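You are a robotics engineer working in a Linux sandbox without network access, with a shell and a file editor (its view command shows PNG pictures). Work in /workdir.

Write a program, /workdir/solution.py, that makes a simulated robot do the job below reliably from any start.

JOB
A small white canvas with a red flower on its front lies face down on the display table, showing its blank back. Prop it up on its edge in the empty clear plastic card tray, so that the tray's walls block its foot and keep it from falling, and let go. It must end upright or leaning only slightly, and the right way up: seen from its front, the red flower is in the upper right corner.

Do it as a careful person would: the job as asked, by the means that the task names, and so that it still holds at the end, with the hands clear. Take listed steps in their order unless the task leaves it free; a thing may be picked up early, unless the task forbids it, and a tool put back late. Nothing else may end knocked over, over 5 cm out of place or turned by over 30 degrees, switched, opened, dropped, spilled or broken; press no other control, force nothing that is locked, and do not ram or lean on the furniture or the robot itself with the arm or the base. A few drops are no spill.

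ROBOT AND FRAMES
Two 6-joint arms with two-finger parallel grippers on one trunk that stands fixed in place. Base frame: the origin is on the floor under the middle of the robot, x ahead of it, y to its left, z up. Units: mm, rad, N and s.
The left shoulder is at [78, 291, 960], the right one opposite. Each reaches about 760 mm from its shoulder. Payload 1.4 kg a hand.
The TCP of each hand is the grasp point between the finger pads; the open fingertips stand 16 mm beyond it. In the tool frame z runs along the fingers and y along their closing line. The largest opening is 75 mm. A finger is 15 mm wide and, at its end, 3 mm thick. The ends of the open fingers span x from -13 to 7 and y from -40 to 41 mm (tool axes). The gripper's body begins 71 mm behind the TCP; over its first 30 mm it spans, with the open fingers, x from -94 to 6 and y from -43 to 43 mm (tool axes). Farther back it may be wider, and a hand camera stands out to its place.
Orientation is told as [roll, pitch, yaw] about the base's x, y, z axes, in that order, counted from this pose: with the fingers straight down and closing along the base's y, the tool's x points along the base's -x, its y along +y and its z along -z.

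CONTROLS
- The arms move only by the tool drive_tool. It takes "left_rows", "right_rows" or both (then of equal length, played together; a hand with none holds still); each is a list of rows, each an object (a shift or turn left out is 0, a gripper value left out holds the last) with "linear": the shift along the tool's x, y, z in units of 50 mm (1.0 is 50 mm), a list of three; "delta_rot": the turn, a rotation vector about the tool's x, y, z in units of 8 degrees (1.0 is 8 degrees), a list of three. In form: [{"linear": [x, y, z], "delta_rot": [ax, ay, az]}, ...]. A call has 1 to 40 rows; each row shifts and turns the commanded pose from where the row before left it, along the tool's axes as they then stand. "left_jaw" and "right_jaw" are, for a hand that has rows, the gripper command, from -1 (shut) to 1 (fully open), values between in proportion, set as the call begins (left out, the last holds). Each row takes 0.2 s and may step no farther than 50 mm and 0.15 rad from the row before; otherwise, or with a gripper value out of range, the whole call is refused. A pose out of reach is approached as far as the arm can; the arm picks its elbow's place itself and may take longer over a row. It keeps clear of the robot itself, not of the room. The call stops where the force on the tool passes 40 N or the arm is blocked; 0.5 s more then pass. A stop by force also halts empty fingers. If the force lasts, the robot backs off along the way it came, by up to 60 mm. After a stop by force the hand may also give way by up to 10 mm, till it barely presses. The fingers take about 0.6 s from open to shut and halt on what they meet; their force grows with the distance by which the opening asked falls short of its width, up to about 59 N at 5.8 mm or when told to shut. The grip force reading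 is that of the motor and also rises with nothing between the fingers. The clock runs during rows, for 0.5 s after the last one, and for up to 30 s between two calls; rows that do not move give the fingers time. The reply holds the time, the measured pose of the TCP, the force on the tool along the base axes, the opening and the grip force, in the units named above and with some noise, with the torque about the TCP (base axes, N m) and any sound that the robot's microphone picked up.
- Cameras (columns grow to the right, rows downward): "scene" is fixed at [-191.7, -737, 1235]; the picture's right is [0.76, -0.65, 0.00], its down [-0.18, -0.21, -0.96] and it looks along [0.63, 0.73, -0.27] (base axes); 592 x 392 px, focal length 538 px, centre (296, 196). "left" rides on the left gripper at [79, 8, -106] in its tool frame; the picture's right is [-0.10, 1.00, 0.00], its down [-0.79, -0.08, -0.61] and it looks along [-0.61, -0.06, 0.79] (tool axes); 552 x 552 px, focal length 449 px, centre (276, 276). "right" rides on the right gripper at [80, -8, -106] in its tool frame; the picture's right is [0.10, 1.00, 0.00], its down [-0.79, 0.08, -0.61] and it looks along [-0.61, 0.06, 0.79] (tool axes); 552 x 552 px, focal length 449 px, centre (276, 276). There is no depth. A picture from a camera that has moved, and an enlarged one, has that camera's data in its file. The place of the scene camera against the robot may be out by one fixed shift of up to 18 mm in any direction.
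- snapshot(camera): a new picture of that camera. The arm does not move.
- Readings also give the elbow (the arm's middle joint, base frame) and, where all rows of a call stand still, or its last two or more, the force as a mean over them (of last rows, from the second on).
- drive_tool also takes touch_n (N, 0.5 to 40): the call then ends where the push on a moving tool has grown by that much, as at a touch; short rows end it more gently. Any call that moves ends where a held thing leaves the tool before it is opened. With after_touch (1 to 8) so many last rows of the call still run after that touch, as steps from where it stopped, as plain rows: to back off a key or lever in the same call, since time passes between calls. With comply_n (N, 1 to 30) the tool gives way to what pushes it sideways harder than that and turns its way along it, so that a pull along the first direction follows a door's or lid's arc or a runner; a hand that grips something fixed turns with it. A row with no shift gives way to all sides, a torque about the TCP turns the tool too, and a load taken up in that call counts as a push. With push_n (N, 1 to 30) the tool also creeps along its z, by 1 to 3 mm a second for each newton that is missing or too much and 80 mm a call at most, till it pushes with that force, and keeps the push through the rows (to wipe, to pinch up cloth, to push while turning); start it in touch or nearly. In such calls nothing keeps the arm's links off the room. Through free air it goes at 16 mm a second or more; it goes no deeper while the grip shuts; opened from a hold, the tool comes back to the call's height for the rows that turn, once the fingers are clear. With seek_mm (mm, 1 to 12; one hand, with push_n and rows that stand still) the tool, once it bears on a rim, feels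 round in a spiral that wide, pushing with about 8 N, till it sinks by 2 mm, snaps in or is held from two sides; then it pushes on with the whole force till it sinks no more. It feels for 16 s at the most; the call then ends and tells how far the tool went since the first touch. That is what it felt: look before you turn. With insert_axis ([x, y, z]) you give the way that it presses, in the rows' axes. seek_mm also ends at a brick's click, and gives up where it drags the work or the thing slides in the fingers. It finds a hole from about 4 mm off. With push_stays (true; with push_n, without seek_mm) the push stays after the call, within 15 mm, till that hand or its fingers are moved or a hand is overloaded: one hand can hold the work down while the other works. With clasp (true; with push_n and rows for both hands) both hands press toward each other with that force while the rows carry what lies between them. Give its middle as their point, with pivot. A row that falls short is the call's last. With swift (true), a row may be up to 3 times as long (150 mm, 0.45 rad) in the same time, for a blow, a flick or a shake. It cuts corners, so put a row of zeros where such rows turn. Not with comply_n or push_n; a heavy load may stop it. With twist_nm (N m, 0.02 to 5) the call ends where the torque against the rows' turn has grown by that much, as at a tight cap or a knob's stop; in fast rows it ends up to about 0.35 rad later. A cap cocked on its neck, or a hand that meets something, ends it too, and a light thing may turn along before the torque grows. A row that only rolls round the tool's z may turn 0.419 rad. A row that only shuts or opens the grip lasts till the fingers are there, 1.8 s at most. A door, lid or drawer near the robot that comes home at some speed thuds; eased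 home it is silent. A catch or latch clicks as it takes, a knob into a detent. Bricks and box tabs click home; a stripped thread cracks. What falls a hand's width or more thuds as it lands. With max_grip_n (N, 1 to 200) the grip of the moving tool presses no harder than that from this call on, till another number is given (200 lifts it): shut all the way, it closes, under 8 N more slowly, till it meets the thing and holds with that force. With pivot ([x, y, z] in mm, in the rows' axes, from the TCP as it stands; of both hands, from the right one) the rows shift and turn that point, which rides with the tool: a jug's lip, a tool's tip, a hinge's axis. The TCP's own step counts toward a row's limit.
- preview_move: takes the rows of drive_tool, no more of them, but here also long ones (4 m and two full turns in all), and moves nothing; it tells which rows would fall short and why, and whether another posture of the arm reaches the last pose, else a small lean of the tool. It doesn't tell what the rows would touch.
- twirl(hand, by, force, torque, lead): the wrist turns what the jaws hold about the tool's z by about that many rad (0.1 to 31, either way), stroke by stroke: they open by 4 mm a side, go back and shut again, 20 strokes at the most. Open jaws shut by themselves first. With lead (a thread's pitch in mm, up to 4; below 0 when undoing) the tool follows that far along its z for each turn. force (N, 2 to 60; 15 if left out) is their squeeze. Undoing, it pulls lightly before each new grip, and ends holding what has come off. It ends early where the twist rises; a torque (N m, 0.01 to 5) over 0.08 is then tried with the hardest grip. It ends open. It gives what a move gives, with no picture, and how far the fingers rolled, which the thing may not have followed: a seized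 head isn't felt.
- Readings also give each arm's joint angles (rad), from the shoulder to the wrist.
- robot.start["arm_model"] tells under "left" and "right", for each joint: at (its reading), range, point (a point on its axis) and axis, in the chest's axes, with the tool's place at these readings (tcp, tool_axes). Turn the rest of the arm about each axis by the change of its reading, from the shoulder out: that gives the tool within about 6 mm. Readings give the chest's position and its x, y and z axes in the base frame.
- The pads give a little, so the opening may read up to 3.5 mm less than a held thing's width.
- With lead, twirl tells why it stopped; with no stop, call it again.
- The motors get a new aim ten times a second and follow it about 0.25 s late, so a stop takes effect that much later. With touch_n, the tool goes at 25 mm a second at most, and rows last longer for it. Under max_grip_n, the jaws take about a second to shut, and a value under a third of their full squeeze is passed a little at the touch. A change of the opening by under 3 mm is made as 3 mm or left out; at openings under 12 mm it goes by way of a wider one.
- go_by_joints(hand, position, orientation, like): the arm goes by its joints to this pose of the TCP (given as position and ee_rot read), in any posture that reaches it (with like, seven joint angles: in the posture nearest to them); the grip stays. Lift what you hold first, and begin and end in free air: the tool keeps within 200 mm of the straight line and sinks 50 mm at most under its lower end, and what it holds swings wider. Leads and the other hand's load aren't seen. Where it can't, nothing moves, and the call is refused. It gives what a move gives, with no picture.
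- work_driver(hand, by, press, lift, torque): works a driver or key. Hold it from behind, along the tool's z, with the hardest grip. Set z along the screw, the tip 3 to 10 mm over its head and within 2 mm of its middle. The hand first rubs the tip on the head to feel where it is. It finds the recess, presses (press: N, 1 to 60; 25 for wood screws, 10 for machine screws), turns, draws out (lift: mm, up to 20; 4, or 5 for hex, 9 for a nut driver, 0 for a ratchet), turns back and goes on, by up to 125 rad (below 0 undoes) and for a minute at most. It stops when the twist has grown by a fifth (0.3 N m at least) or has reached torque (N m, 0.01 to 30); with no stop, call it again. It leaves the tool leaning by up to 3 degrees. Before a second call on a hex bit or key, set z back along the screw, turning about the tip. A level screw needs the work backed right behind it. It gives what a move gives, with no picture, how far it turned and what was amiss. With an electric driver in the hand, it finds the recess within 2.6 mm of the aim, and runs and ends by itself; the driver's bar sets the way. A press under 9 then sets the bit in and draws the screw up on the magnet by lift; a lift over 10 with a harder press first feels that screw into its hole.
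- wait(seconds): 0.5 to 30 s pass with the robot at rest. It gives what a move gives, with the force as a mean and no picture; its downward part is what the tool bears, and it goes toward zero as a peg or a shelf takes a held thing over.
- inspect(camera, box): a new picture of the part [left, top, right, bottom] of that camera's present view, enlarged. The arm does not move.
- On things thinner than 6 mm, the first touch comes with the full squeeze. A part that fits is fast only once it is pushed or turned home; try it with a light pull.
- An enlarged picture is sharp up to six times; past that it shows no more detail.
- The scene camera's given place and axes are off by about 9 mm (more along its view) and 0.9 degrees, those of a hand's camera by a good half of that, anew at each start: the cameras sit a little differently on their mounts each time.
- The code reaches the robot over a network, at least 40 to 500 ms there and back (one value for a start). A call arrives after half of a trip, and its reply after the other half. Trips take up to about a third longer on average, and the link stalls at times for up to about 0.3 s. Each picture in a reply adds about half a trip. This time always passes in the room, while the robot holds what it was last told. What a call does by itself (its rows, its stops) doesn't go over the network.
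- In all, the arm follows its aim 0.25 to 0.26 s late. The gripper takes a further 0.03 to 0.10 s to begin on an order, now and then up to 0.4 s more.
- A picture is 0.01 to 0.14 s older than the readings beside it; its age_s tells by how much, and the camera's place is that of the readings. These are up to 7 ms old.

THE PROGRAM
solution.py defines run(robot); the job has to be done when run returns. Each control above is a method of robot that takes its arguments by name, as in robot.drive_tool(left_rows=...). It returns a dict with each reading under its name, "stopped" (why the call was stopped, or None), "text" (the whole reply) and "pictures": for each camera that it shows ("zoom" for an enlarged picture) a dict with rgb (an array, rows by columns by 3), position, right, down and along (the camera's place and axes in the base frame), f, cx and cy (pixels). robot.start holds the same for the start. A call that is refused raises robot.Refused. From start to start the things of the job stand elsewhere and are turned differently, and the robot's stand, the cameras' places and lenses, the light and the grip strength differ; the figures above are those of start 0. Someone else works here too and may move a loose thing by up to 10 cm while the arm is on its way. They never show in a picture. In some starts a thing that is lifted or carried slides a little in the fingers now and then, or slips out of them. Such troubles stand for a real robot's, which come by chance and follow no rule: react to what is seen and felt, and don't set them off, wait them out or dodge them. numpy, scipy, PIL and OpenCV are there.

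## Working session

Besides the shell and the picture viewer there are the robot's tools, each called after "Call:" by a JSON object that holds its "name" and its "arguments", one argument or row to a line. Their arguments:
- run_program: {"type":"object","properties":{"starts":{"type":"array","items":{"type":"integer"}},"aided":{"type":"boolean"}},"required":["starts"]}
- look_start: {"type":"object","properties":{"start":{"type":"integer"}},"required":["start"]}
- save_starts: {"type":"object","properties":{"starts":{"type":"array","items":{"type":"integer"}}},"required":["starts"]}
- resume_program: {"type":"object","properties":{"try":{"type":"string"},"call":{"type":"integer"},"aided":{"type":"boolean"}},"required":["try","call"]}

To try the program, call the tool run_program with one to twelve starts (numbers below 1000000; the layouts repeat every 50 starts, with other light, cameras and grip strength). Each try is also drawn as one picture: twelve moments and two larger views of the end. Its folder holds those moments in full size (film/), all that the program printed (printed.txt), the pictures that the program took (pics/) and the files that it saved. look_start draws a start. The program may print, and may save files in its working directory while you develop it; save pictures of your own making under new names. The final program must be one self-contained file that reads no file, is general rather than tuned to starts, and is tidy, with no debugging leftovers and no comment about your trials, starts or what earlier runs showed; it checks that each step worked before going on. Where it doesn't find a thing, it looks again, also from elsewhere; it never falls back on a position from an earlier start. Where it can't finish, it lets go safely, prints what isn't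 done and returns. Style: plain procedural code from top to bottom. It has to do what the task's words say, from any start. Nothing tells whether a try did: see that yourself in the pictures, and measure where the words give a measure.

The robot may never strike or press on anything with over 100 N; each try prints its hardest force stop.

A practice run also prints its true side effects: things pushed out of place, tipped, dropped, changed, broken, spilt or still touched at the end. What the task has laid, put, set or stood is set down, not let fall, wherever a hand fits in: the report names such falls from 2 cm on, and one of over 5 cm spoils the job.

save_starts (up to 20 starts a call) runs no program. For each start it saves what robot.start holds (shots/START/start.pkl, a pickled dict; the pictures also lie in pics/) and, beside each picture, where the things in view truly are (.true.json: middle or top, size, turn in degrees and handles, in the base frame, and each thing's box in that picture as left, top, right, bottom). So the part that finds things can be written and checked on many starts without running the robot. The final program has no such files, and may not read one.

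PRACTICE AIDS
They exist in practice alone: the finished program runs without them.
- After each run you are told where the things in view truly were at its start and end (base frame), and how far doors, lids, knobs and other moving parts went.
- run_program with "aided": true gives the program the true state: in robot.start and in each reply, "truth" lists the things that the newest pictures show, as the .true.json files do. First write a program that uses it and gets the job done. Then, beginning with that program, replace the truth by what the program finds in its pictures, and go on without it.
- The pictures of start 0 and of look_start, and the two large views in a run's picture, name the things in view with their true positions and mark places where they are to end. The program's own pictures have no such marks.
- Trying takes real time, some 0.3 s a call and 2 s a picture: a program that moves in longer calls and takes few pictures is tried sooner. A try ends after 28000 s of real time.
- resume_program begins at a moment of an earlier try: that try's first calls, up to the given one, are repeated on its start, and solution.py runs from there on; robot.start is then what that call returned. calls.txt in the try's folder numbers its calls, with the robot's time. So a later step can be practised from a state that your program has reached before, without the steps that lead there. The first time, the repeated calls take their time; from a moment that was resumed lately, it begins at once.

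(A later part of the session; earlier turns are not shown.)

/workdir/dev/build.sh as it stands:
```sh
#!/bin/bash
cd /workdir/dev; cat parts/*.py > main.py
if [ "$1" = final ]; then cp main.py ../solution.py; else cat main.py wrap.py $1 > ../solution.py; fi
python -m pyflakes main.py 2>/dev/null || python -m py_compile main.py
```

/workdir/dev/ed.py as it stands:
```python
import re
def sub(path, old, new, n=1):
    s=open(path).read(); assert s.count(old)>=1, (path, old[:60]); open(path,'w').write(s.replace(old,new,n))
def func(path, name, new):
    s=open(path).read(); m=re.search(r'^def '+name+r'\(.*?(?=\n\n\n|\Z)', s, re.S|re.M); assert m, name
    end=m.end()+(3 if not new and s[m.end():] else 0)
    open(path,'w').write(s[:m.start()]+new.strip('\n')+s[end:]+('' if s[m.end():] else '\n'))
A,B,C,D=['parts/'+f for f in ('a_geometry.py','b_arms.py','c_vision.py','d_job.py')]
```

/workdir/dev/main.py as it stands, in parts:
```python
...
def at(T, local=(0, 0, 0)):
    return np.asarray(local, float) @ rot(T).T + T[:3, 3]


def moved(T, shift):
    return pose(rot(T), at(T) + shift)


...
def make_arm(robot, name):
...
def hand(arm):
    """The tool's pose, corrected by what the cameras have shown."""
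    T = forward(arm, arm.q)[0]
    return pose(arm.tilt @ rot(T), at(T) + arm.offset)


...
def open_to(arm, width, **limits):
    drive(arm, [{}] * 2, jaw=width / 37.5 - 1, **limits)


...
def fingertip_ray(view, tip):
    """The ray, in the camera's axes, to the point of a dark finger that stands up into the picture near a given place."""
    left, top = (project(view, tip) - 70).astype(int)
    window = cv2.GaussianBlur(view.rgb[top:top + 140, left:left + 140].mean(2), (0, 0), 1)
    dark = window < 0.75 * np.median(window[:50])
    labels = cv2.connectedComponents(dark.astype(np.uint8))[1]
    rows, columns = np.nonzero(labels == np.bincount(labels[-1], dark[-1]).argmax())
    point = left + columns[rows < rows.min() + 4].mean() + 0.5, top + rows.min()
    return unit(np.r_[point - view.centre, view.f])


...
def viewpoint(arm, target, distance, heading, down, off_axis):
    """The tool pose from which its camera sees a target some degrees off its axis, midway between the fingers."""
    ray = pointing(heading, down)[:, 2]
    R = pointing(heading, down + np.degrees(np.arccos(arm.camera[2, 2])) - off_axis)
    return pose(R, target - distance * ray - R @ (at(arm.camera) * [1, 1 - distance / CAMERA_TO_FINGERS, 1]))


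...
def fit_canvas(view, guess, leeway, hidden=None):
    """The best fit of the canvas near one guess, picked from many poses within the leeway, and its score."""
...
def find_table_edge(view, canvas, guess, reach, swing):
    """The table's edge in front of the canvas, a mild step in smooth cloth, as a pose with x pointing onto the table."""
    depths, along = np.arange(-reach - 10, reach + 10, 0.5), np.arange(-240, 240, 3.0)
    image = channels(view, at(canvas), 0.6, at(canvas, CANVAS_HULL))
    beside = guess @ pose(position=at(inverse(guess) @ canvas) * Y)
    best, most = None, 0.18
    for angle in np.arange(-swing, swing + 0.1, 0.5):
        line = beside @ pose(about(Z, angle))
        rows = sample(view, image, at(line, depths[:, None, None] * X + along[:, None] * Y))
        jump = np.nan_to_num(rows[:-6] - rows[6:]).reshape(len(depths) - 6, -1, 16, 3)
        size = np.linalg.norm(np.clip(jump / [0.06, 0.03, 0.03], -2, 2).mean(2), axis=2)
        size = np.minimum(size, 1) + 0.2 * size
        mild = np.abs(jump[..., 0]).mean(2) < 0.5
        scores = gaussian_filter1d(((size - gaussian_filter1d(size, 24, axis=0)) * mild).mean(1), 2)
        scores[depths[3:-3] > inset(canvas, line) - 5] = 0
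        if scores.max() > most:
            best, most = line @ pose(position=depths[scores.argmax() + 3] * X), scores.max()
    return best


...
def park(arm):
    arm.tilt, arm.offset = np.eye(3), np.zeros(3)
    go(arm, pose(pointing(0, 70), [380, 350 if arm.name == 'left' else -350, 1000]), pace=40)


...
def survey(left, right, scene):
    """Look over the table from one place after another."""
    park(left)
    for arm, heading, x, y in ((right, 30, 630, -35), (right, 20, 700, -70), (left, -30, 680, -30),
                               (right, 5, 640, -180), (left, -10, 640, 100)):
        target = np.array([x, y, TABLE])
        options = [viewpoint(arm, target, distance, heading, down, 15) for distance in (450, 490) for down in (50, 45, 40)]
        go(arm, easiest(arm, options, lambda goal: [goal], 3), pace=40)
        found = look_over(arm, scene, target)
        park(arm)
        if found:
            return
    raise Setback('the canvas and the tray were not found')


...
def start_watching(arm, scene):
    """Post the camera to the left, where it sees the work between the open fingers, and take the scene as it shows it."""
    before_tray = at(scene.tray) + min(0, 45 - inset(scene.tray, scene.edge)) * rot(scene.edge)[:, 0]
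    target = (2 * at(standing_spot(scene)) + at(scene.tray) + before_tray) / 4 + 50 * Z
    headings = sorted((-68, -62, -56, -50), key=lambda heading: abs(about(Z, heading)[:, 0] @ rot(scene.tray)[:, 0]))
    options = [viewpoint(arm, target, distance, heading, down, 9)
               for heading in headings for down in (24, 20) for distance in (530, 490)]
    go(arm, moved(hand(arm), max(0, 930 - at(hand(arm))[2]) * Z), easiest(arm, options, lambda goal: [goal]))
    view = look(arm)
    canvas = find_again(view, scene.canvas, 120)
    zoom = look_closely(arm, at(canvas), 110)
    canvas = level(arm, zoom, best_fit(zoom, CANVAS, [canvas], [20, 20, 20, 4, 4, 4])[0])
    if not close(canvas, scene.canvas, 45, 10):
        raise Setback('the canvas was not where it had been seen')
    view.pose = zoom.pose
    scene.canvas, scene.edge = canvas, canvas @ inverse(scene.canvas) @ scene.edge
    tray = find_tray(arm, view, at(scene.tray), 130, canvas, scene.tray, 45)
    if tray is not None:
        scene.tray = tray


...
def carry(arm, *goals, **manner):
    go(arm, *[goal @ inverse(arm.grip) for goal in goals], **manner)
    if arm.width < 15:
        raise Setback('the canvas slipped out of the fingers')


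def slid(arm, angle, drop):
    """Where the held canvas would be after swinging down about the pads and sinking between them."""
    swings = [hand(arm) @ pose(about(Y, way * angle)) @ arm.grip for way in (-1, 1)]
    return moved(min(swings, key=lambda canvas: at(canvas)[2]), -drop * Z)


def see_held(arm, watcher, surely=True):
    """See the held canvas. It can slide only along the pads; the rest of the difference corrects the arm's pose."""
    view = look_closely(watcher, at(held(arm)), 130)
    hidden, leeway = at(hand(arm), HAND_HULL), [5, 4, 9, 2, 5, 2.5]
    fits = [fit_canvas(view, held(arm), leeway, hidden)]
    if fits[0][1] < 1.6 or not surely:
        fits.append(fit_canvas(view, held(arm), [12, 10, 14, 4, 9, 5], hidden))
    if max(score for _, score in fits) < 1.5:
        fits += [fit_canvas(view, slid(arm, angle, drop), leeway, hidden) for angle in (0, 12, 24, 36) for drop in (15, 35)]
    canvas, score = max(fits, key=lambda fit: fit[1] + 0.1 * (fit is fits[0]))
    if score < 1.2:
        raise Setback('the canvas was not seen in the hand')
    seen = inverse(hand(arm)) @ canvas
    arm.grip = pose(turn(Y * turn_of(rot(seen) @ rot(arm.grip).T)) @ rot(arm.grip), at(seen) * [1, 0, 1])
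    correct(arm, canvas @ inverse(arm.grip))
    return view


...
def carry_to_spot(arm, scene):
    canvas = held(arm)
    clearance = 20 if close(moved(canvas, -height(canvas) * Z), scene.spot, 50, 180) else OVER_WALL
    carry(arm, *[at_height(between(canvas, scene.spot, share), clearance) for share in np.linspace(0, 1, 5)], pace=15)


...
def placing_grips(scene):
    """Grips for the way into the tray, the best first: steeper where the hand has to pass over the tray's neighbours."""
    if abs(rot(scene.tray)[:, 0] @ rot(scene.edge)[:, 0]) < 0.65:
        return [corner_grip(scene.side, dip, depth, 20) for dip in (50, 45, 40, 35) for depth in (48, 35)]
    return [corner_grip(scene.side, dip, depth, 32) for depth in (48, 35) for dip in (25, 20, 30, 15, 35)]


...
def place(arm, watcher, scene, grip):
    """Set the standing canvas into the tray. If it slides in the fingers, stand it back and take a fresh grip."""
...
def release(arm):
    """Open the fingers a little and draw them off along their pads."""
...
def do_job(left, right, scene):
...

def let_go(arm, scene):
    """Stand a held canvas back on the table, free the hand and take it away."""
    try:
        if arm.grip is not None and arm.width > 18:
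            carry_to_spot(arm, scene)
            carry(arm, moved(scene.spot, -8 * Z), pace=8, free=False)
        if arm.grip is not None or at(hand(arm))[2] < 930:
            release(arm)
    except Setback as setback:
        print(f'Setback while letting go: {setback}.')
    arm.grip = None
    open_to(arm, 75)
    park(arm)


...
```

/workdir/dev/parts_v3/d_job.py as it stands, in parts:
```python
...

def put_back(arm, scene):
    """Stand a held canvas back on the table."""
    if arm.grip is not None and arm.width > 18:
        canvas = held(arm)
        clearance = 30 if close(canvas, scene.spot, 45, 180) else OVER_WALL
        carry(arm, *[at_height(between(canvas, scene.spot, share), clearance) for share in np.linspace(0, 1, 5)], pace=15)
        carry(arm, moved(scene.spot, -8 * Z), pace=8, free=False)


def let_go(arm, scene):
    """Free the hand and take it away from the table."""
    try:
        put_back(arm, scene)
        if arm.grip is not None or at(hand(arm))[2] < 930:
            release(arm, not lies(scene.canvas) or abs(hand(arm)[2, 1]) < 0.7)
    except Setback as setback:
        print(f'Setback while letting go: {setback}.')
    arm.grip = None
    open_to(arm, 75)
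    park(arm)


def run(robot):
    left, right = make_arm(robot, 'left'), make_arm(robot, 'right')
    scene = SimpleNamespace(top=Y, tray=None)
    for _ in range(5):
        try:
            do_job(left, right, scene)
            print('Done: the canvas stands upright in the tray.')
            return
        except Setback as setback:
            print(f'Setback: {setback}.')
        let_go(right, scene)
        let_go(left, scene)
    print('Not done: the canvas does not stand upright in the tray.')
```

```bash
cd /workdir/dev; cp -r parts parts_v7; cat > /tmp/e.py <<'EOF'
from ed import *
sub(C, '''"""The ray, in the camera's axes, to the point of a dark finger that stands up into the picture near a given place."""''',
       '''"""The ray, in the camera's axes, to the point of a dark finger that shows near a given place."""''')
sub(C, '''"""The table's edge in front of the canvas, a mild step in smooth cloth, as a pose with x pointing onto the table."""''',
       '''"""The table's edge in front of the canvas, a mild step in smooth cloth, as a pose with x onto the table."""''')
sub(D, '''        options = [viewpoint(arm, target, distance, heading, down, 15) for distance in (450, 490) for down in (50, 45, 40)]
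''', '''        options = [viewpoint(arm, target, distance, heading, down, 15)
                   for distance in (450, 490) for down in (50, 45, 40)]
''')
sub(D, '''"""Post the camera to the left, where it sees the work between the open fingers, and take the scene as it shows it."""''',
       '''"""Post the camera to the left, looking between the open fingers, and take the scene as it shows it."""''')
sub(D, '''        fits += [fit_canvas(view, slid(arm, angle, drop), leeway, hidden) for angle in (0, 12, 24, 36) for drop in (15, 35)]
''', '''        fits += [fit_canvas(view, slid(arm, angle, drop), leeway, hidden)
                 for angle in (0, 12, 24, 36) for drop in (15, 35)]
''')
sub(D, '''"""Grips for the way into the tray, the best first: steeper where the hand has to pass over the tray's neighbours."""''',
       '''"""Grips for the way into the tray, the best first: steeper where the hand has to pass over other things."""''')
EOF
PYTHONPATH=. python /tmp/e.py; ./build.sh; awk 'length>120{print FILENAME": "FNR}' main.py; cat wrap.py; python - <<'EOF'
import re
s=open('/workdir/dev/main.py').read()
for n in re.findall(r'^def (\w+)',s,re.M)+re.findall(r'^([A-Z_]+) =',s,re.M):
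    c=len(re.findall(r'\b'+n+r'\b',s))
    if c<2: print(n,c)
EOF
```

```text
# ---------------------------------------------------------------- development logging
import pickle as _pk, traceback as _tb, time as _time
np.set_printoptions(precision=1, suppress=True, linewidth=220)
_OTHERS = {}; _LOG = []; _TR = {}; _F = open('trace.txt', 'w'); _N = [0, 0.0]; _DEPTH = [0]
def _say(*a):
    print(f'{_N[0]:3d} {_N[1]:5.1f}', ' ' * _DEPTH[0], *a, file=_F, flush=True)
def _p(T):
    if T is None: return 'None'
    R = T[:3, :3]; k = np.abs(R[2]).argmax()
    return f'[{T[0,3]:.1f} {T[1,3]:.1f} {T[2,3]:.1f} hx{heading_of(R[:,0]):.1f} up{"xyz"[k]}{"+-"[int(R[2,k]<0)]} t{np.degrees(np.arccos(min(1,abs(R[2,k])))):.1f}]'
def _truth():
    o = ''
    for k, t in _TR.items():
        o += f" {k}={[int(v) for v in t.get('centre') or t.get('top')]} y{t.get('yaw')} t{t.get('tilt')}"
    return o
class _Proxy:
    def __init__(s, r): s.r = r; s.start = r.start; s.Refused = r.Refused; s._t(r.start)
    def _t(s, r):
        T = r.get('truth') or []
        if isinstance(T, dict): T = T['things']
        for t in T:
            c = t.get('centre')
            if c is not None and t['name'] not in ('red flower canvas', 'wire flower') and 'tray' not in t['name']:
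                o = _OTHERS.setdefault(t['name'], np.array(c))
                if 1.5 < np.abs(o - c).max() < 90: _say('MOVED', t['name'], np.array(c) - o); _OTHERS[t['name']] = np.array(c)
            if t['name'] == 'red flower canvas': _TR['C'] = t
            if t['name'] in ('right card tray', 'right acrylic card tray'): _TR['T'] = t
    def __getattr__(s, n):
        def f(**k):
            r = getattr(s.r, n)(**k); _N[0] += 1; _N[1] = r.get('time', _N[1]); s._t(r)
            if n in ('snapshot', 'inspect'): _LOG.append(('pic', _N[0], k, r['pictures'], dict(_TR)))
            if n == 'drive_tool':
                h = 'left' if 'left_rows' in k else 'right'
                extra = [l for l in r['text'].split('\n') if ':' not in l or l.split(':')[0] not in r]
                _LOG.append(('drive', _N[0], h, {a: b for a, b in r.items() if a not in ('pictures', 'truth')}))
                if r['stopped'] or any('sound' in a or 'hear' in a for a in r): _say('!!', r['stopped'], {a: r[a] for a in r if 'sound' in a or 'hear' in a})
                if extra: _say('??', extra)
            return r
        return f
def _wrap(name, show):
    g = globals(); f = g.get(name)
    if f is None: return
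    def w(*a, **k):
        if show is None: _say('>', name); _DEPTH[0] += 1
        try: r = f(*a, **k)
        except Setback as e:
            if name == 'do_job': _say('SETBACK', e, [x.name for x in _tb.extract_tb(e.__traceback__) if x.name != 'w'], _truth())
            raise
        finally:
            if show is None: _DEPTH[0] -= 1
        if show: show(r, *a, **k)
        return r
    g[name] = w
def _go(r, arm, *goals, **k):
    H = hand(arm); _LOG.append(('go', _N[0], arm.name, solve(arm, goals[-1])[0], arm.q.copy(), arm.aim.copy(), arm.sag.copy(), arm.grip is not None, k.get('free', True))); _say('go', arm.name[0], at(goals[-1]), 'err', at(H) - at(goals[-1]), f'{apart(H, goals[-1])[1]:.1f}deg spare {solve(arm, goals[-1])[1]:.0f} w{arm.width}', _truth().split(' T=')[0])
def _fit(r, view, model, guesses, leeway, hidden=None):
    _LOG.append(('fit', _N[0], 'C' if model is CANVAS else 'T', SimpleNamespace(**vars(view)), r, guesses, dict(_TR), [], hidden, leeway))
    _say('FIT', 'C' if model is CANVAS else 'T', _p(r[0]), f'score {r[1]:.2f} moved {apart(r[0], guesses[0])[0]:.1f}/{apart(r[0], guesses[0])[1]:.1f} |', _truth())
_wrap('fit_canvas', lambda r, view, guess, leeway, hidden=None: _fit(r, view, CANVAS, [guess], leeway, hidden))
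_wrap('go', _go); _wrap('best_fit', _fit)
_wrap('open_to', lambda r, arm, w, **k: _say('jaw', arm.name[0], w, '->', arm.width, _truth().split(' T=')[0]))
_wrap('level', lambda r, arm, *a: _say('level', _p(r), 'tilt', np.degrees(turn_of(arm.tilt)), 'offset', arm.offset))
_wrap('find_table_edge', lambda r, v, c, *a: (_say('EDGE', _p(r), r is not None and f'inset {inset(c, r):.1f}'), _LOG.append(('edge', _N[0], SimpleNamespace(**vars(v)), (r, 0), c, dict(_TR)))))
_wrap('see_held', lambda r, arm, w, **k: _say('held h', f'{height(held(arm)):.1f}', 'tcp in canvas', at(inverse(arm.grip)), f'dip {np.degrees(np.arcsin(-inverse(arm.grip)[2,2])):.1f}', 'corr', np.degrees(turn_of(arm.tilt)), arm.offset))
_wrap('by_flower', lambda r, *a: _say('flower', _p(r)))
_wrap('easiest', lambda r, *a: isinstance(r, np.ndarray) or (isinstance(r, tuple) and isinstance(r[0], np.ndarray)) or _say('chose', r))
for _n in 'do_job survey look_from_near pull drag draw_over_edge start_watching pick_up stand_up set_down plan_placing shift_grip reach_round take_bearings check_result set_into_tray stand_on_spot carry_to_spot find_tray bring_over_tray release let_go take_standing verify'.split(): _wrap(_n, None)
_run = run
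def run(robot):
    t0 = _time.process_time()
    try: _run(_Proxy(robot))
    except Exception as e:
        _say('EXC', repr(e), [f.name for f in _tb.extract_tb(e.__traceback__) if f.name != 'w'], '' if isinstance(e, Setback) else _tb.format_exc()); print('FAILED', repr(e))
    _say('end cpu', _time.process_time() - t0, _truth())
    _pk.dump(_LOG, open('log.pkl', 'wb'))
run 1
```

```bash
cd /workdir/dev; cat > /tmp/e.py <<'EOF'
from ed import *
s=open(D).read()
i=s.index('def let_go(arm, scene):')
s=s[:i]+'''def put_back(arm, scene):
    """Stand a held canvas back on the table and draw the fingers off it."""
    if arm.grip is not None and arm.width > 18:
        carry_to_spot(arm, scene)
        carry(arm, moved(scene.spot, -8 * Z), pace=8, free=False)
    if arm.grip is not None or at(hand(arm))[2] < 930:
        release(arm)


def let_go(arm, scene):
    """Free the hand and take it away."""
    try:
        put_back(arm, scene)
    except (Setback, arm.robot.Refused) as setback:
        print(f'Setback while letting go: {setback}.')
    arm.grip = None
    try:
        open_to(arm, 75)
        park(arm)
    except (Setback, arm.robot.Refused) as setback:
        print(f'Setback while taking the hand away: {setback}.')


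def run(robot):
    left, right = make_arm(robot, 'left'), make_arm(robot, 'right')
    scene = SimpleNamespace(top=Y, tray=None)
    for _ in range(5):
        try:
            do_job(left, right, scene)
            print('Done: the canvas stands upright in the tray.')
            return
        except (Setback, robot.Refused) as setback:
            print(f'Setback: {setback}.')
        let_go(right, scene)
        let_go(left, scene)
    print('Not done: the canvas does not stand upright in the tray.')
'''
open(D,'w').write(s)
EOF
PYTHONPATH=. python /tmp/e.py; ./build.sh; awk 'length>120{print FILENAME": "FNR}' main.py; ls /workdir/runs | sed 's/.*start//' | sort -n | uniq | tr '\n' ' '
```

```text
0 1 2 3 4 5 6 7 8 9 10 11 16 17 21 25 26 28 32 33 34 35 36 37 62 63 64 65 68 69 70 72 73 74 77 79 86 100 101 102 103 104 106 107 108 109 125 133 134 150 155 158 162 171 175 183 184 200 201 202 203 204 205 206 207 208 209 210 211 212 213 214 215 216 217 218 219 220 221 222 223 224 225 226 227 228 229 230 231 232 233 234 252 
```

Call:
{"name": "run_program", "arguments": {
  "starts": [255,261,278,275,283,286,289,292,295,298],
  "aided": true
}}

```text
start 255: the program ran to its end; ended at 196 s after 89 calls; force stops 0; side effects: none; picture: runs/051_start255/film.png
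truly, at the start (base frame, mm): red flower canvas middle [643.0, 31.0, 752.0], turned 180.0 degrees; right card tray top [640.0, -105.0, 742.0], turned 88.0 degrees; right acrylic card tray middle [640.0, -105.0, 785.0], turned 88.0 degrees; black loop flower middle [664.0, -363.0, 836.0], turned -89.0 degrees; contact card bundle middle [661.0, -239.0, 773.0], turned -104.0 degrees; business card stand middle [661.0, -239.0, 760.0], turned -104.0 degrees; picture sign middle [714.0, -252.0, 826.0], turned -104.0 degrees
truly, at the end (base frame, mm): red flower canvas middle [644.0, -106.0, 804.0], turned -101.0 degrees; right card tray top [639.0, -106.0, 742.0], turned 85.0 degrees; black loop flower middle [664.0, -363.0, 836.0], turned -89.0 degrees; workshop flyer pad middle [743.0, 202.0, 887.0], turned -95.0 degrees; clipboard middle [746.0, 202.0, 889.0], turned -95.0 degrees; clipboard clip middle [788.0, 199.0, 1015.0], turned to -1.1 degrees (shut -3.0, open 25.0); wire flower middle [680.0, 369.0, 762.0], turned -90.0 degrees; wire flower middle [630.0, 466.0, 771.0], turned -102.0 degrees; contact card bundle middle [661.0, -239.0, 773.0], turned -104.0 degrees; small clear bottle middle [684.0, -388.0, 789.0], turned -90.0 degrees; picture sign middle [714.0, -252.0, 826.0], turned -104.0 degrees; wire easel middle [759.0, 201.0, 834.0], turned -95.0 degrees; business card stand middle [661.0, -239.0, 760.0], turned -104.0 degrees; right acrylic card tray middle [639.0, -106.0, 785.0], turned 85.0 degrees; mixed rose bunch middle [823.0, -366.0, 955.0], turned -90.0 degrees; potted scarlet roses middle [685.0, 559.0, 813.0], turned -90.0 degrees
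truly, parts that move: clipboard clip turns from -3 (shut) to 25 (open) degrees: -1.1 at the start, -1.1 to -1.1 on the way, -1.1 at the end
Done: the canvas stands upright in the tray.

start 261: the program ran to its end; ended at 174 s after 76 calls; force stops 0; side effects: none; picture: runs/051_start261/film.png
truly, at the start (base frame, mm): red flower canvas middle [592.0, -19.0, 752.0], turned 180.0 degrees; right card tray top [661.0, -154.0, 742.0], turned 90.0 degrees; black loop flower middle [614.0, -413.0, 836.0], turned -89.0 degrees; contact card bundle middle [611.0, -289.0, 773.0], turned -104.0 degrees; picture sign middle [664.0, -302.0, 826.0], turned -104.0 degrees; business card stand middle [611.0, -289.0, 760.0], turned -104.0 degrees; right acrylic card tray middle [661.0, -154.0, 785.0], turned 90.0 degrees; small clear bottle middle [634.0, -438.0, 789.0], turned -90.0 degrees; workshop flyer pad middle [693.0, 152.0, 887.0], turned -95.0 degrees
truly, at the end (base frame, mm): red flower canvas middle [654.0, -152.0, 805.0], turned -99.0 degrees; right card tray top [659.0, -155.0, 742.0], turned 86.0 degrees; black loop flower middle [614.0, -413.0, 836.0], turned -89.0 degrees; workshop flyer pad middle [693.0, 152.0, 887.0], turned -95.0 degrees; clipboard middle [696.0, 152.0, 889.0], turned -95.0 degrees; contact card bundle middle [611.0, -289.0, 773.0], turned -104.0 degrees; clipboard clip middle [738.0, 149.0, 1015.0], turned to -1.1 degrees (shut -3.0, open 25.0); picture sign middle [674.0, -304.0, 826.0], turned -99.0 degrees; business card stand middle [611.0, -289.0, 760.0], turned -104.0 degrees; wire flower middle [630.0, 319.0, 762.0], turned -90.0 degrees; small clear bottle middle [634.0, -438.0, 789.0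], turned -90.0 degrees; wire flower middle [580.0, 416.0, 771.0], turned -102.0 degrees; wire easel middle [709.0, 151.0, 834.0], turned -95.0 degrees; mixed rose bunch middle [773.0, -416.0, 955.0], turned -90.0 degrees; right acrylic card tray middle [659.0, -155.0, 785.0], turned 86.0 degrees; potted scarlet roses middle [635.0, 509.0, 813.0], turned -90.0 degrees
truly, parts that move: clipboard clip turns from -3 (shut) to 25 (open) degrees: -1.1 at the start, -1.1 to -1.1 on the way, -1.1 at the end
Done: the canvas stands upright in the tray.

start 278: the program ran to its end; ended at 185 s after 85 calls; force stops 0; side effects: none; picture: runs/051_start278/film.png
truly, at the start (base frame, mm): red flower canvas middle [593.0, 31.0, 752.0], turned 180.0 degrees; right card tray top [629.0, -104.0, 742.0], turned 92.0 degrees; contact card bundle middle [611.0, -239.0, 773.0], turned -104.0 degrees; right acrylic card tray middle [629.0, -104.0, 785.0], turned 92.0 degrees; black loop flower middle [614.0, -363.0, 836.0], turned -89.0 degrees; picture sign middle [664.0, -252.0, 826.0], turned -104.0 degrees; business card stand middle [611.0, -239.0, 760.0], turned -104.0 degrees
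truly, at the end (base frame, mm): red flower canvas middle [636.0, -103.0, 804.0], turned -97.0 degrees; right card tray top [628.0, -103.0, 742.0], turned 88.0 degrees; black loop flower middle [614.0, -363.0, 836.0], turned -89.0 degrees; workshop flyer pad middle [693.0, 202.0, 887.0], turned -95.0 degrees; clipboard middle [696.0, 202.0, 889.0], turned -95.0 degrees; clipboard clip middle [738.0, 199.0, 1015.0], turned to -1.1 degrees (shut -3.0, open 25.0); contact card bundle middle [611.0, -239.0, 773.0], turned -104.0 degrees; picture sign middle [664.0, -252.0, 826.0], turned -104.0 degrees; small clear bottle middle [634.0, -388.0, 789.0], turned -90.0 degrees; business card stand middle [611.0, -239.0, 760.0], turned -104.0 degrees; wire easel middle [709.0, 201.0, 834.0], turned -95.0 degrees; mixed rose bunch middle [773.0, -366.0, 955.0], turned -90.0 degrees; right acrylic card tray middle [628.0, -103.0, 785.0], turned 88.0 degrees; gold-necked bottle middle [776.0, -386.0, 869.0], turned -90.0 degrees
truly, parts that move: clipboard clip turns from -3 (shut) to 25 (open) degrees: -1.1 at the start, -1.1 to -1.1 on the way, -1.1 at the end
Done: the canvas stands upright in the tray.

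start 275: the program ran to its end; ended at 191 s after 95 calls; force stops 0; side effects: none; picture: runs/051_start275/film.png
truly, at the start (base frame, mm): red flower canvas middle [642.0, 81.0, 752.0], turned -180.0 degrees; right card tray top [751.0, -10.0, 742.0], turned 1.0 degrees
truly, at the end (base frame, mm): red flower canvas middle [751.0, -12.0, 804.0], turned -179.0 degrees; right card tray top [748.0, -10.0, 742.0], turned 0.0 degrees; workshop flyer pad middle [743.0, 252.0, 887.0], turned -95.0 degrees; clipboard middle [746.0, 252.0, 889.0], turned -95.0 degrees; wire easel middle [759.0, 251.0, 834.0], turned -95.0 degrees; black loop flower middle [664.0, -313.0, 836.0], turned -89.0 degrees; potted scarlet roses middle [685.0, 609.0, 813.0], turned -90.0 degrees; small clear bottle middle [684.0, -338.0, 789.0], turned -90.0 degrees; contact card bundle middle [661.0, -189.0, 773.0], turned -104.0 degrees; picture sign middle [714.0, -202.0, 826.0], turned -104.0 degrees; business card stand middle [661.0, -189.0, 760.0], turned -104.0 degrees; card spinner carousel middle [945.0, 459.0, 1022.0], turned to 0.0 degrees (shut 0.0, open 360.0); mixed rose bunch middle [823.0, -316.0, 955.0], turned -90.0 degrees
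truly, parts that move: clipboard clip turns from -3 (shut) to 25 (open) degrees: -1.1 at the start, -1.1 to -1.1 on the way, -1.1 at the end; card spinner carousel turns from 0 (shut) to 360 (open) degrees: 0 at the start, 0 to 0 on the way, 0 at the end
Done: the canvas stands upright in the tray.

start 283: the program ran to its end; ended at 228 s after 96 calls; force stops 0; side effects: none; picture: runs/051_start283/film.png
truly, at the start (base frame, mm): red flower canvas middle [642.0, -19.0, 752.0], turned -180.0 degrees; right card tray top [751.0, -110.0, 742.0], turned 1.0 degrees
truly, at the end (base frame, mm): red flower canvas middle [753.0, -118.0, 804.0], turned -178.0 degrees; right card tray top [750.0, -111.0, 742.0], turned 2.0 degrees; workshop flyer pad middle [743.0, 152.0, 887.0], turned -95.0 degrees; clipboard middle [746.0, 152.0, 889.0], turned -95.0 degrees; wire flower middle [680.0, 319.0, 762.0], turned -90.0 degrees; wire flower middle [630.0, 416.0, 771.0], turned -102.0 degrees; clipboard clip middle [788.0, 149.0, 1015.0], turned to -1.1 degrees (shut -3.0, open 25.0); wire easel middle [759.0, 151.0, 834.0], turned -95.0 degrees; black loop flower middle [664.0, -413.0, 836.0], turned -89.0 degrees; potted scarlet roses middle [685.0, 509.0, 813.0], turned -90.0 degrees; green flower card middle [875.0, 389.0, 1019.0], turned -90.0 degrees; contact card bundle middle [661.0, -289.0, 773.0], turned -104.0 degrees; pink flower card middle [899.0, 331.0, 1107.0], turned -90.0 degrees; picture sign middle [714.0, -302.0, 826.0], turned -104.0 degrees; business card stand middle [661.0, -289.0, 760.0], turned -104.0 degrees; small clear bottle middle [684.0, -438.0, 789.0], turned -90.0 degrees
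truly, parts that move: clipboard clip turns from -3 (shut) to 25 (open) degrees: -1.1 at the start, -1.1 to -1.1 on the way, -1.1 at the end; card spinner carousel turns from 0 (shut) to 360 (open) degrees: 0 at the start, 0 to 0 on the way, 0 at the end
Done: the canvas stands upright in the tray.

start 286: the program ran to its end; ended at 186 s after 87 calls; force stops 0; side effects: none; picture: runs/051_start286/film.png
truly, at the start (base frame, mm): red flower canvas middle [592.0, -19.0, 752.0], turned -180.0 degrees; right card tray top [701.0, -110.0, 742.0], turned 1.0 degrees; black loop flower middle [614.0, -413.0, 836.0], turned -89.0 degrees; contact card bundle middle [611.0, -289.0, 773.0], turned -104.0 degrees; picture sign middle [664.0, -302.0, 826.0], turned -104.0 degrees; business card stand middle [611.0, -289.0, 760.0], turned -104.0 degrees; workshop flyer pad middle [693.0, 152.0, 887.0], turned -95.0 degrees; clipboard middle [696.0, 152.0, 889.0], turned -95.0 degrees; clipboard clip middle [738.0, 149.0, 1015.0], turned to -1.1 degrees (shut -3.0, open 25.0); wire easel middle [709.0, 151.0, 834.0], turned -95.0 degrees; wire flower middle [630.0, 319.0, 762.0], turned -90.0 degrees; right acrylic card tray middle [701.0, -110.0, 785.0], turned 1.0 degrees
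truly, at the end (base frame, mm): red flower canvas middle [701.0, -116.0, 804.0], turned -179.0 degrees; right card tray top [699.0, -111.0, 742.0], turned 1.0 degrees; workshop flyer pad middle [693.0, 152.0, 887.0], turned -95.0 degrees; clipboard middle [696.0, 152.0, 889.0], turned -95.0 degrees; clipboard clip middle [738.0, 149.0, 1015.0], turned to -1.1 degrees (shut -3.0, open 25.0); black loop flower middle [614.0, -413.0, 836.0], turned -89.0 degrees; wire flower middle [630.0, 319.0, 762.0], turned -90.0 degrees; wire easel middle [709.0, 151.0, 834.0], turned -95.0 degrees; contact card bundle middle [611.0, -289.0, 773.0], turned -104.0 degrees; green flower card middle [825.0, 389.0, 1019.0], turned -90.0 degrees; picture sign middle [664.0, -302.0, 826.0], turned -104.0 degrees; business card stand middle [611.0, -289.0, 760.0], turned -104.0 degrees; small clear bottle middle [634.0, -438.0, 789.0], turned -90.0 degrees; pink flower card middle [849.0, 331.0, 1107.0], turned -90.0 degrees; green and yellow flower card middle [904.0, 283.0, 1019.0], turned 30.0 degrees; card spinner carousel middle [895.0, 359.0, 1022.0], turned to 0.0 degrees (shut 0.0, open 360.0)
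truly, parts that move: clipboard clip turns from -3 (shut) to 25 (open) degrees: -1.1 at the start, -1.1 to -1.1 on the way, -1.1 at the end; card spinner carousel turns from 0 (shut) to 360 (open) degrees: 0 at the start, 0 to 0 on the way, 0 at the end
Done: the canvas stands upright in the tray.

start 289: the program ran to its end; ended at 398 s after 202 calls; force stops 0; side effects: none; picture: runs/051_start289/film.png
truly, at the start (base frame, mm): red flower canvas middle [642.0, 31.0, 752.0], turned -180.0 degrees; right card tray top [751.0, -60.0, 742.0], turned 1.0 degrees; black loop flower middle [664.0, -363.0, 836.0], turned -89.0 degrees; contact card bundle middle [661.0, -239.0, 773.0], turned -104.0 degrees; business card stand middle [661.0, -239.0, 760.0], turned -104.0 degrees; picture sign middle [714.0, -252.0, 826.0], turned -104.0 degrees
truly, at the end (base frame, mm): red flower canvas middle [751.0, -62.0, 804.0], turned -179.0 degrees; right card tray top [749.0, -61.0, 742.0], turned 1.0 degrees; workshop flyer pad middle [743.0, 202.0, 887.0], turned -95.0 degrees; clipboard middle [746.0, 202.0, 889.0], turned -95.0 degrees; wire flower middle [680.0, 369.0, 762.0], turned -90.0 degrees; wire flower middle [630.0, 466.0, 771.0], turned -102.0 degrees; black loop flower middle [664.0, -363.0, 836.0], turned -89.0 degrees; wire easel middle [759.0, 201.0, 834.0], turned -95.0 degrees; potted scarlet roses middle [685.0, 559.0, 813.0], turned -90.0 degrees; green flower card middle [875.0, 439.0, 1019.0], turned -90.0 degrees; contact card bundle middle [661.0, -239.0, 773.0], turned -104.0 degrees; small clear bottle middle [684.0, -388.0, 789.0], turned -90.0 degrees; picture sign middle [714.0, -252.0, 826.0], turned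 -104.0 degrees; business card stand middle [661.0, -239.0, 760.0], turned -104.0 degrees; card spinner carousel middle [945.0, 409.0, 1022.0], turned to 0.0 degrees (shut 0.0, open 360.0); purple flower card middle [875.0, 439.0, 1220.0], turned -90.0 degrees
truly, parts that move: clipboard clip turns from -3 (shut) to 25 (open) degrees: -1.1 at the start, -1.1 to -1.1 on the way, -1.1 at the end; card spinner carousel turns from 0 (shut) to 360 (open) degrees: 0 at the start, 0 to 0 on the way, 0 at the end
Setback: the canvas was not where it had been seen.
Setback: the canvas slid in the fingers.
Setback: the tray was not where it had been seen.
Setback: the canvas was not where it had been seen.
Done: the canvas stands upright in the tray.

start 292: the program ran to its end; ended at 172 s after 84 calls; force stops 0; side effects: none; picture: runs/051_start292/film.png
truly, at the start (base frame, mm): red flower canvas middle [592.0, 31.0, 752.0], turned -180.0 degrees; right card tray top [701.0, -60.0, 742.0], turned 1.0 degrees; contact card bundle middle [611.0, -239.0, 773.0], turned -104.0 degrees; black loop flower middle [614.0, -363.0, 836.0], turned -89.0 degrees; workshop flyer pad middle [693.0, 202.0, 887.0], turned -95.0 degrees; clipboard middle [697.0, 202.0, 889.0], turned -95.0 degrees; picture sign middle [664.0, -252.0, 826.0], turned -104.0 degrees; business card stand middle [611.0, -239.0, 760.0], turned -104.0 degrees; wire easel middle [709.0, 201.0, 834.0], turned -95.0 degrees
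truly, at the end (base frame, mm): red flower canvas middle [700.0, -67.0, 804.0], turned -179.0 degrees; right card tray top [697.0, -61.0, 742.0], turned 1.0 degrees; workshop flyer pad middle [693.0, 202.0, 887.0], turned -95.0 degrees; clipboard middle [696.0, 202.0, 889.0], turned -95.0 degrees; clipboard clip middle [738.0, 199.0, 1015.0], turned to -1.1 degrees (shut -3.0, open 25.0); wire flower middle [630.0, 369.0, 762.0], turned -90.0 degrees; black loop flower middle [614.0, -363.0, 836.0], turned -89.0 degrees; wire easel middle [709.0, 201.0, 834.0], turned -95.0 degrees; green flower card middle [825.0, 439.0, 1019.0], turned -90.0 degrees; contact card bundle middle [611.0, -239.0, 773.0], turned -104.0 degrees; picture sign middle [664.0, -252.0, 826.0], turned -104.0 degrees; small clear bottle middle [634.0, -388.0, 789.0], turned -90.0 degrees; pink flower card middle [849.0, 381.0, 1107.0], turned -90.0 degrees; business card stand middle [611.0, -239.0, 760.0], turned -104.0 degrees; green and yellow flower card middle [904.0, 333.0, 1019.0], turned 30.0 degrees; card spinner carousel middle [895.0, 409.0, 1022.0], turned to 0.0 degrees (shut 0.0, open 360.0)
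truly, parts that move: clipboard clip turns from -3 (shut) to 25 (open) degrees: -1.1 at the start, -1.1 to -1.1 on the way, -1.1 at the end; card spinner carousel turns from 0 (shut) to 360 (open) degrees: 0 at the start, 0 to 0 on the way, 0 at the end
Done: the canvas stands upright in the tray.

start 295: the program ran to its end; ended at 176 s after 83 calls; force stops 0; side effects: none; picture: runs/051_start295/film.png
truly, at the start (base frame, mm): red flower canvas middle [592.0, -19.0, 752.0], turned -180.0 degrees; right card tray top [701.0, -110.0, 742.0], turned 1.0 degrees; contact card bundle middle [611.0, -289.0, 773.0], turned -104.0 degrees; picture sign middle [664.0, -302.0, 826.0], turned -104.0 degrees; workshop flyer pad middle [693.0, 152.0, 887.0], turned -95.0 degrees; clipboard middle [696.0, 152.0, 889.0], turned -95.0 degrees
truly, at the end (base frame, mm): red flower canvas middle [701.0, -115.0, 804.0], turned -179.0 degrees; right card tray top [698.0, -111.0, 742.0], turned 1.0 degrees; workshop flyer pad middle [693.0, 153.0, 887.0], turned -95.0 degrees; clipboard middle [696.0, 152.0, 889.0], turned -95.0 degrees; clipboard clip middle [738.0, 149.0, 1015.0], turned to -1.1 degrees (shut -3.0, open 25.0); black loop flower middle [614.0, -413.0, 836.0], turned -89.0 degrees; wire flower middle [630.0, 319.0, 762.0], turned -90.0 degrees; wire flower middle [580.0, 416.0, 771.0], turned -102.0 degrees; wire easel middle [709.0, 151.0, 834.0], turned -95.0 degrees; green flower card middle [825.0, 389.0, 1019.0], turned -90.0 degrees; contact card bundle middle [611.0, -289.0, 773.0], turned -104.0 degrees; picture sign middle [664.0, -302.0, 826.0], turned -104.0 degrees; potted scarlet roses middle [635.0, 509.0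, 813.0], turned -90.0 degrees; business card stand middle [611.0, -289.0, 760.0], turned -104.0 degrees; pink flower card middle [849.0, 331.0, 1107.0], turned -90.0 degrees; small clear bottle middle [634.0, -438.0, 789.0], turned -90.0 degrees
truly, parts that move: clipboard clip turns from -3 (shut) to 25 (open) degrees: -1.1 at the start, -1.1 to -1.1 on the way, -1.1 at the end; card spinner carousel turns from 0 (shut) to 360 (open) degrees: 0 at the start, 0 to 0 on the way, 0 at the end
Done: the canvas stands upright in the tray.

start 298: the program ran to its end; ended at 158 s after 75 calls; force stops 0; side effects: none; picture: runs/051_start298/film.png
truly, at the start (base frame, mm): red flower canvas middle [592.0, 31.0, 752.0], turned -180.0 degrees; right card tray top [701.0, -60.0, 742.0], turned 1.0 degrees; contact card bundle middle [611.0, -239.0, 773.0], turned -104.0 degrees; black loop flower middle [614.0, -363.0, 836.0], turned -89.0 degrees; picture sign middle [664.0, -252.0, 826.0], turned -104.0 degrees; business card stand middle [611.0, -239.0, 760.0], turned -104.0 degrees
truly, at the end (base frame, mm): red flower canvas middle [701.0, -67.0, 804.0], turned -179.0 degrees; right card tray top [698.0, -61.0, 742.0], turned 1.0 degrees; workshop flyer pad middle [693.0, 202.0, 887.0], turned -95.0 degrees; clipboard middle [696.0, 202.0, 889.0], turned -95.0 degrees; clipboard clip middle [738.0, 199.0, 1015.0], turned to -1.1 degrees (shut -3.0, open 25.0); black loop flower middle [614.0, -363.0, 836.0], turned -89.0 degrees; wire flower middle [630.0, 369.0, 762.0], turned -90.0 degrees; wire flower middle [580.0, 466.0, 771.0], turned -102.0 degrees; wire easel middle [709.0, 201.0, 834.0], turned -95.0 degrees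; green flower card middle [825.0, 439.0, 1019.0], turned -90.0 degrees; potted scarlet roses middle [635.0, 559.0, 813.0], turned -90.0 degrees; contact card bundle middle [611.0, -239.0, 773.0], turned -104.0 degrees; picture sign middle [664.0, -252.0, 826.0], turned -104.0 degrees; small clear bottle middle [634.0, -388.0, 789.0], turned -90.0 degrees; pink flower card middle [849.0, 381.0, 1107.0], turned -90.0 degrees; business card stand middle [611.0, -239.0, 760.0], turned -104.0 degrees
truly, parts that move: clipboard clip turns from -3 (shut) to 25 (open) degrees: -1.1 at the start, -1.1 to -1.1 on the way, -1.1 at the end; card spinner carousel turns from 0 (shut) to 360 (open) degrees: 0 at the start, 0 to 0 on the way, 0 at the end
Done: the canvas stands upright in the tray.
```

```bash
cd /workdir/dev; grep -n "SETBACK\|MOVED\|!!" ../runs/051_*/trace.txt | cut -c1-330; cat tr.sh
```

```text
../runs/051_start261/trace.txt:108: 59 144.7    MOVED picture sign [ 3. -1.  0.]
../runs/051_start261/trace.txt:122: 67 158.0     MOVED picture sign [ 3. -1.  0.]
../runs/051_start261/trace.txt:127: 69 160.4     MOVED picture sign [4. 0. 0.]
../runs/051_start289/trace.txt:57: 29  72.4   SETBACK the canvas was not where it had been seen ['do_job', 'start_watching']  C=[618, 29, 752] y-174.0 t90 T=[751, -60, 742] y1.0 tNone
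../runs/051_start289/trace.txt:214:112 220.8   SETBACK the tray was not where it had been seen ['do_job', 'place', 'set_into_tray', 'bring_over_tray']  C=[642, -78, 916] y175.0 t11 T=[751, -60, 785] y1.0 t0
../runs/051_start289/trace.txt:259:134 274.4   SETBACK the canvas was not where it had been seen ['do_job', 'reach_round', 'take_bearings']  C=[649, 34, 801] y-174.0 t0 T=[751, -60, 785] y1.0 t0
#!/bin/bash
# tr.sh RUN_START [from call] [to call] : compact trace
awk -v a=${2:-0} -v b=${3:-9999} '$1>=a && $1<=b' /workdir/runs/${1%_*}_start${1#*_}/trace.txt | sed -e 's/  */ /g; s/\[ /[/g; s/\.0 t/ t/g; s/ spare / s/; s/deg//; s/ moved [0-9.\/]*//; s/tcp in canvas //; s/, /,/g' | cut -c1-170
```

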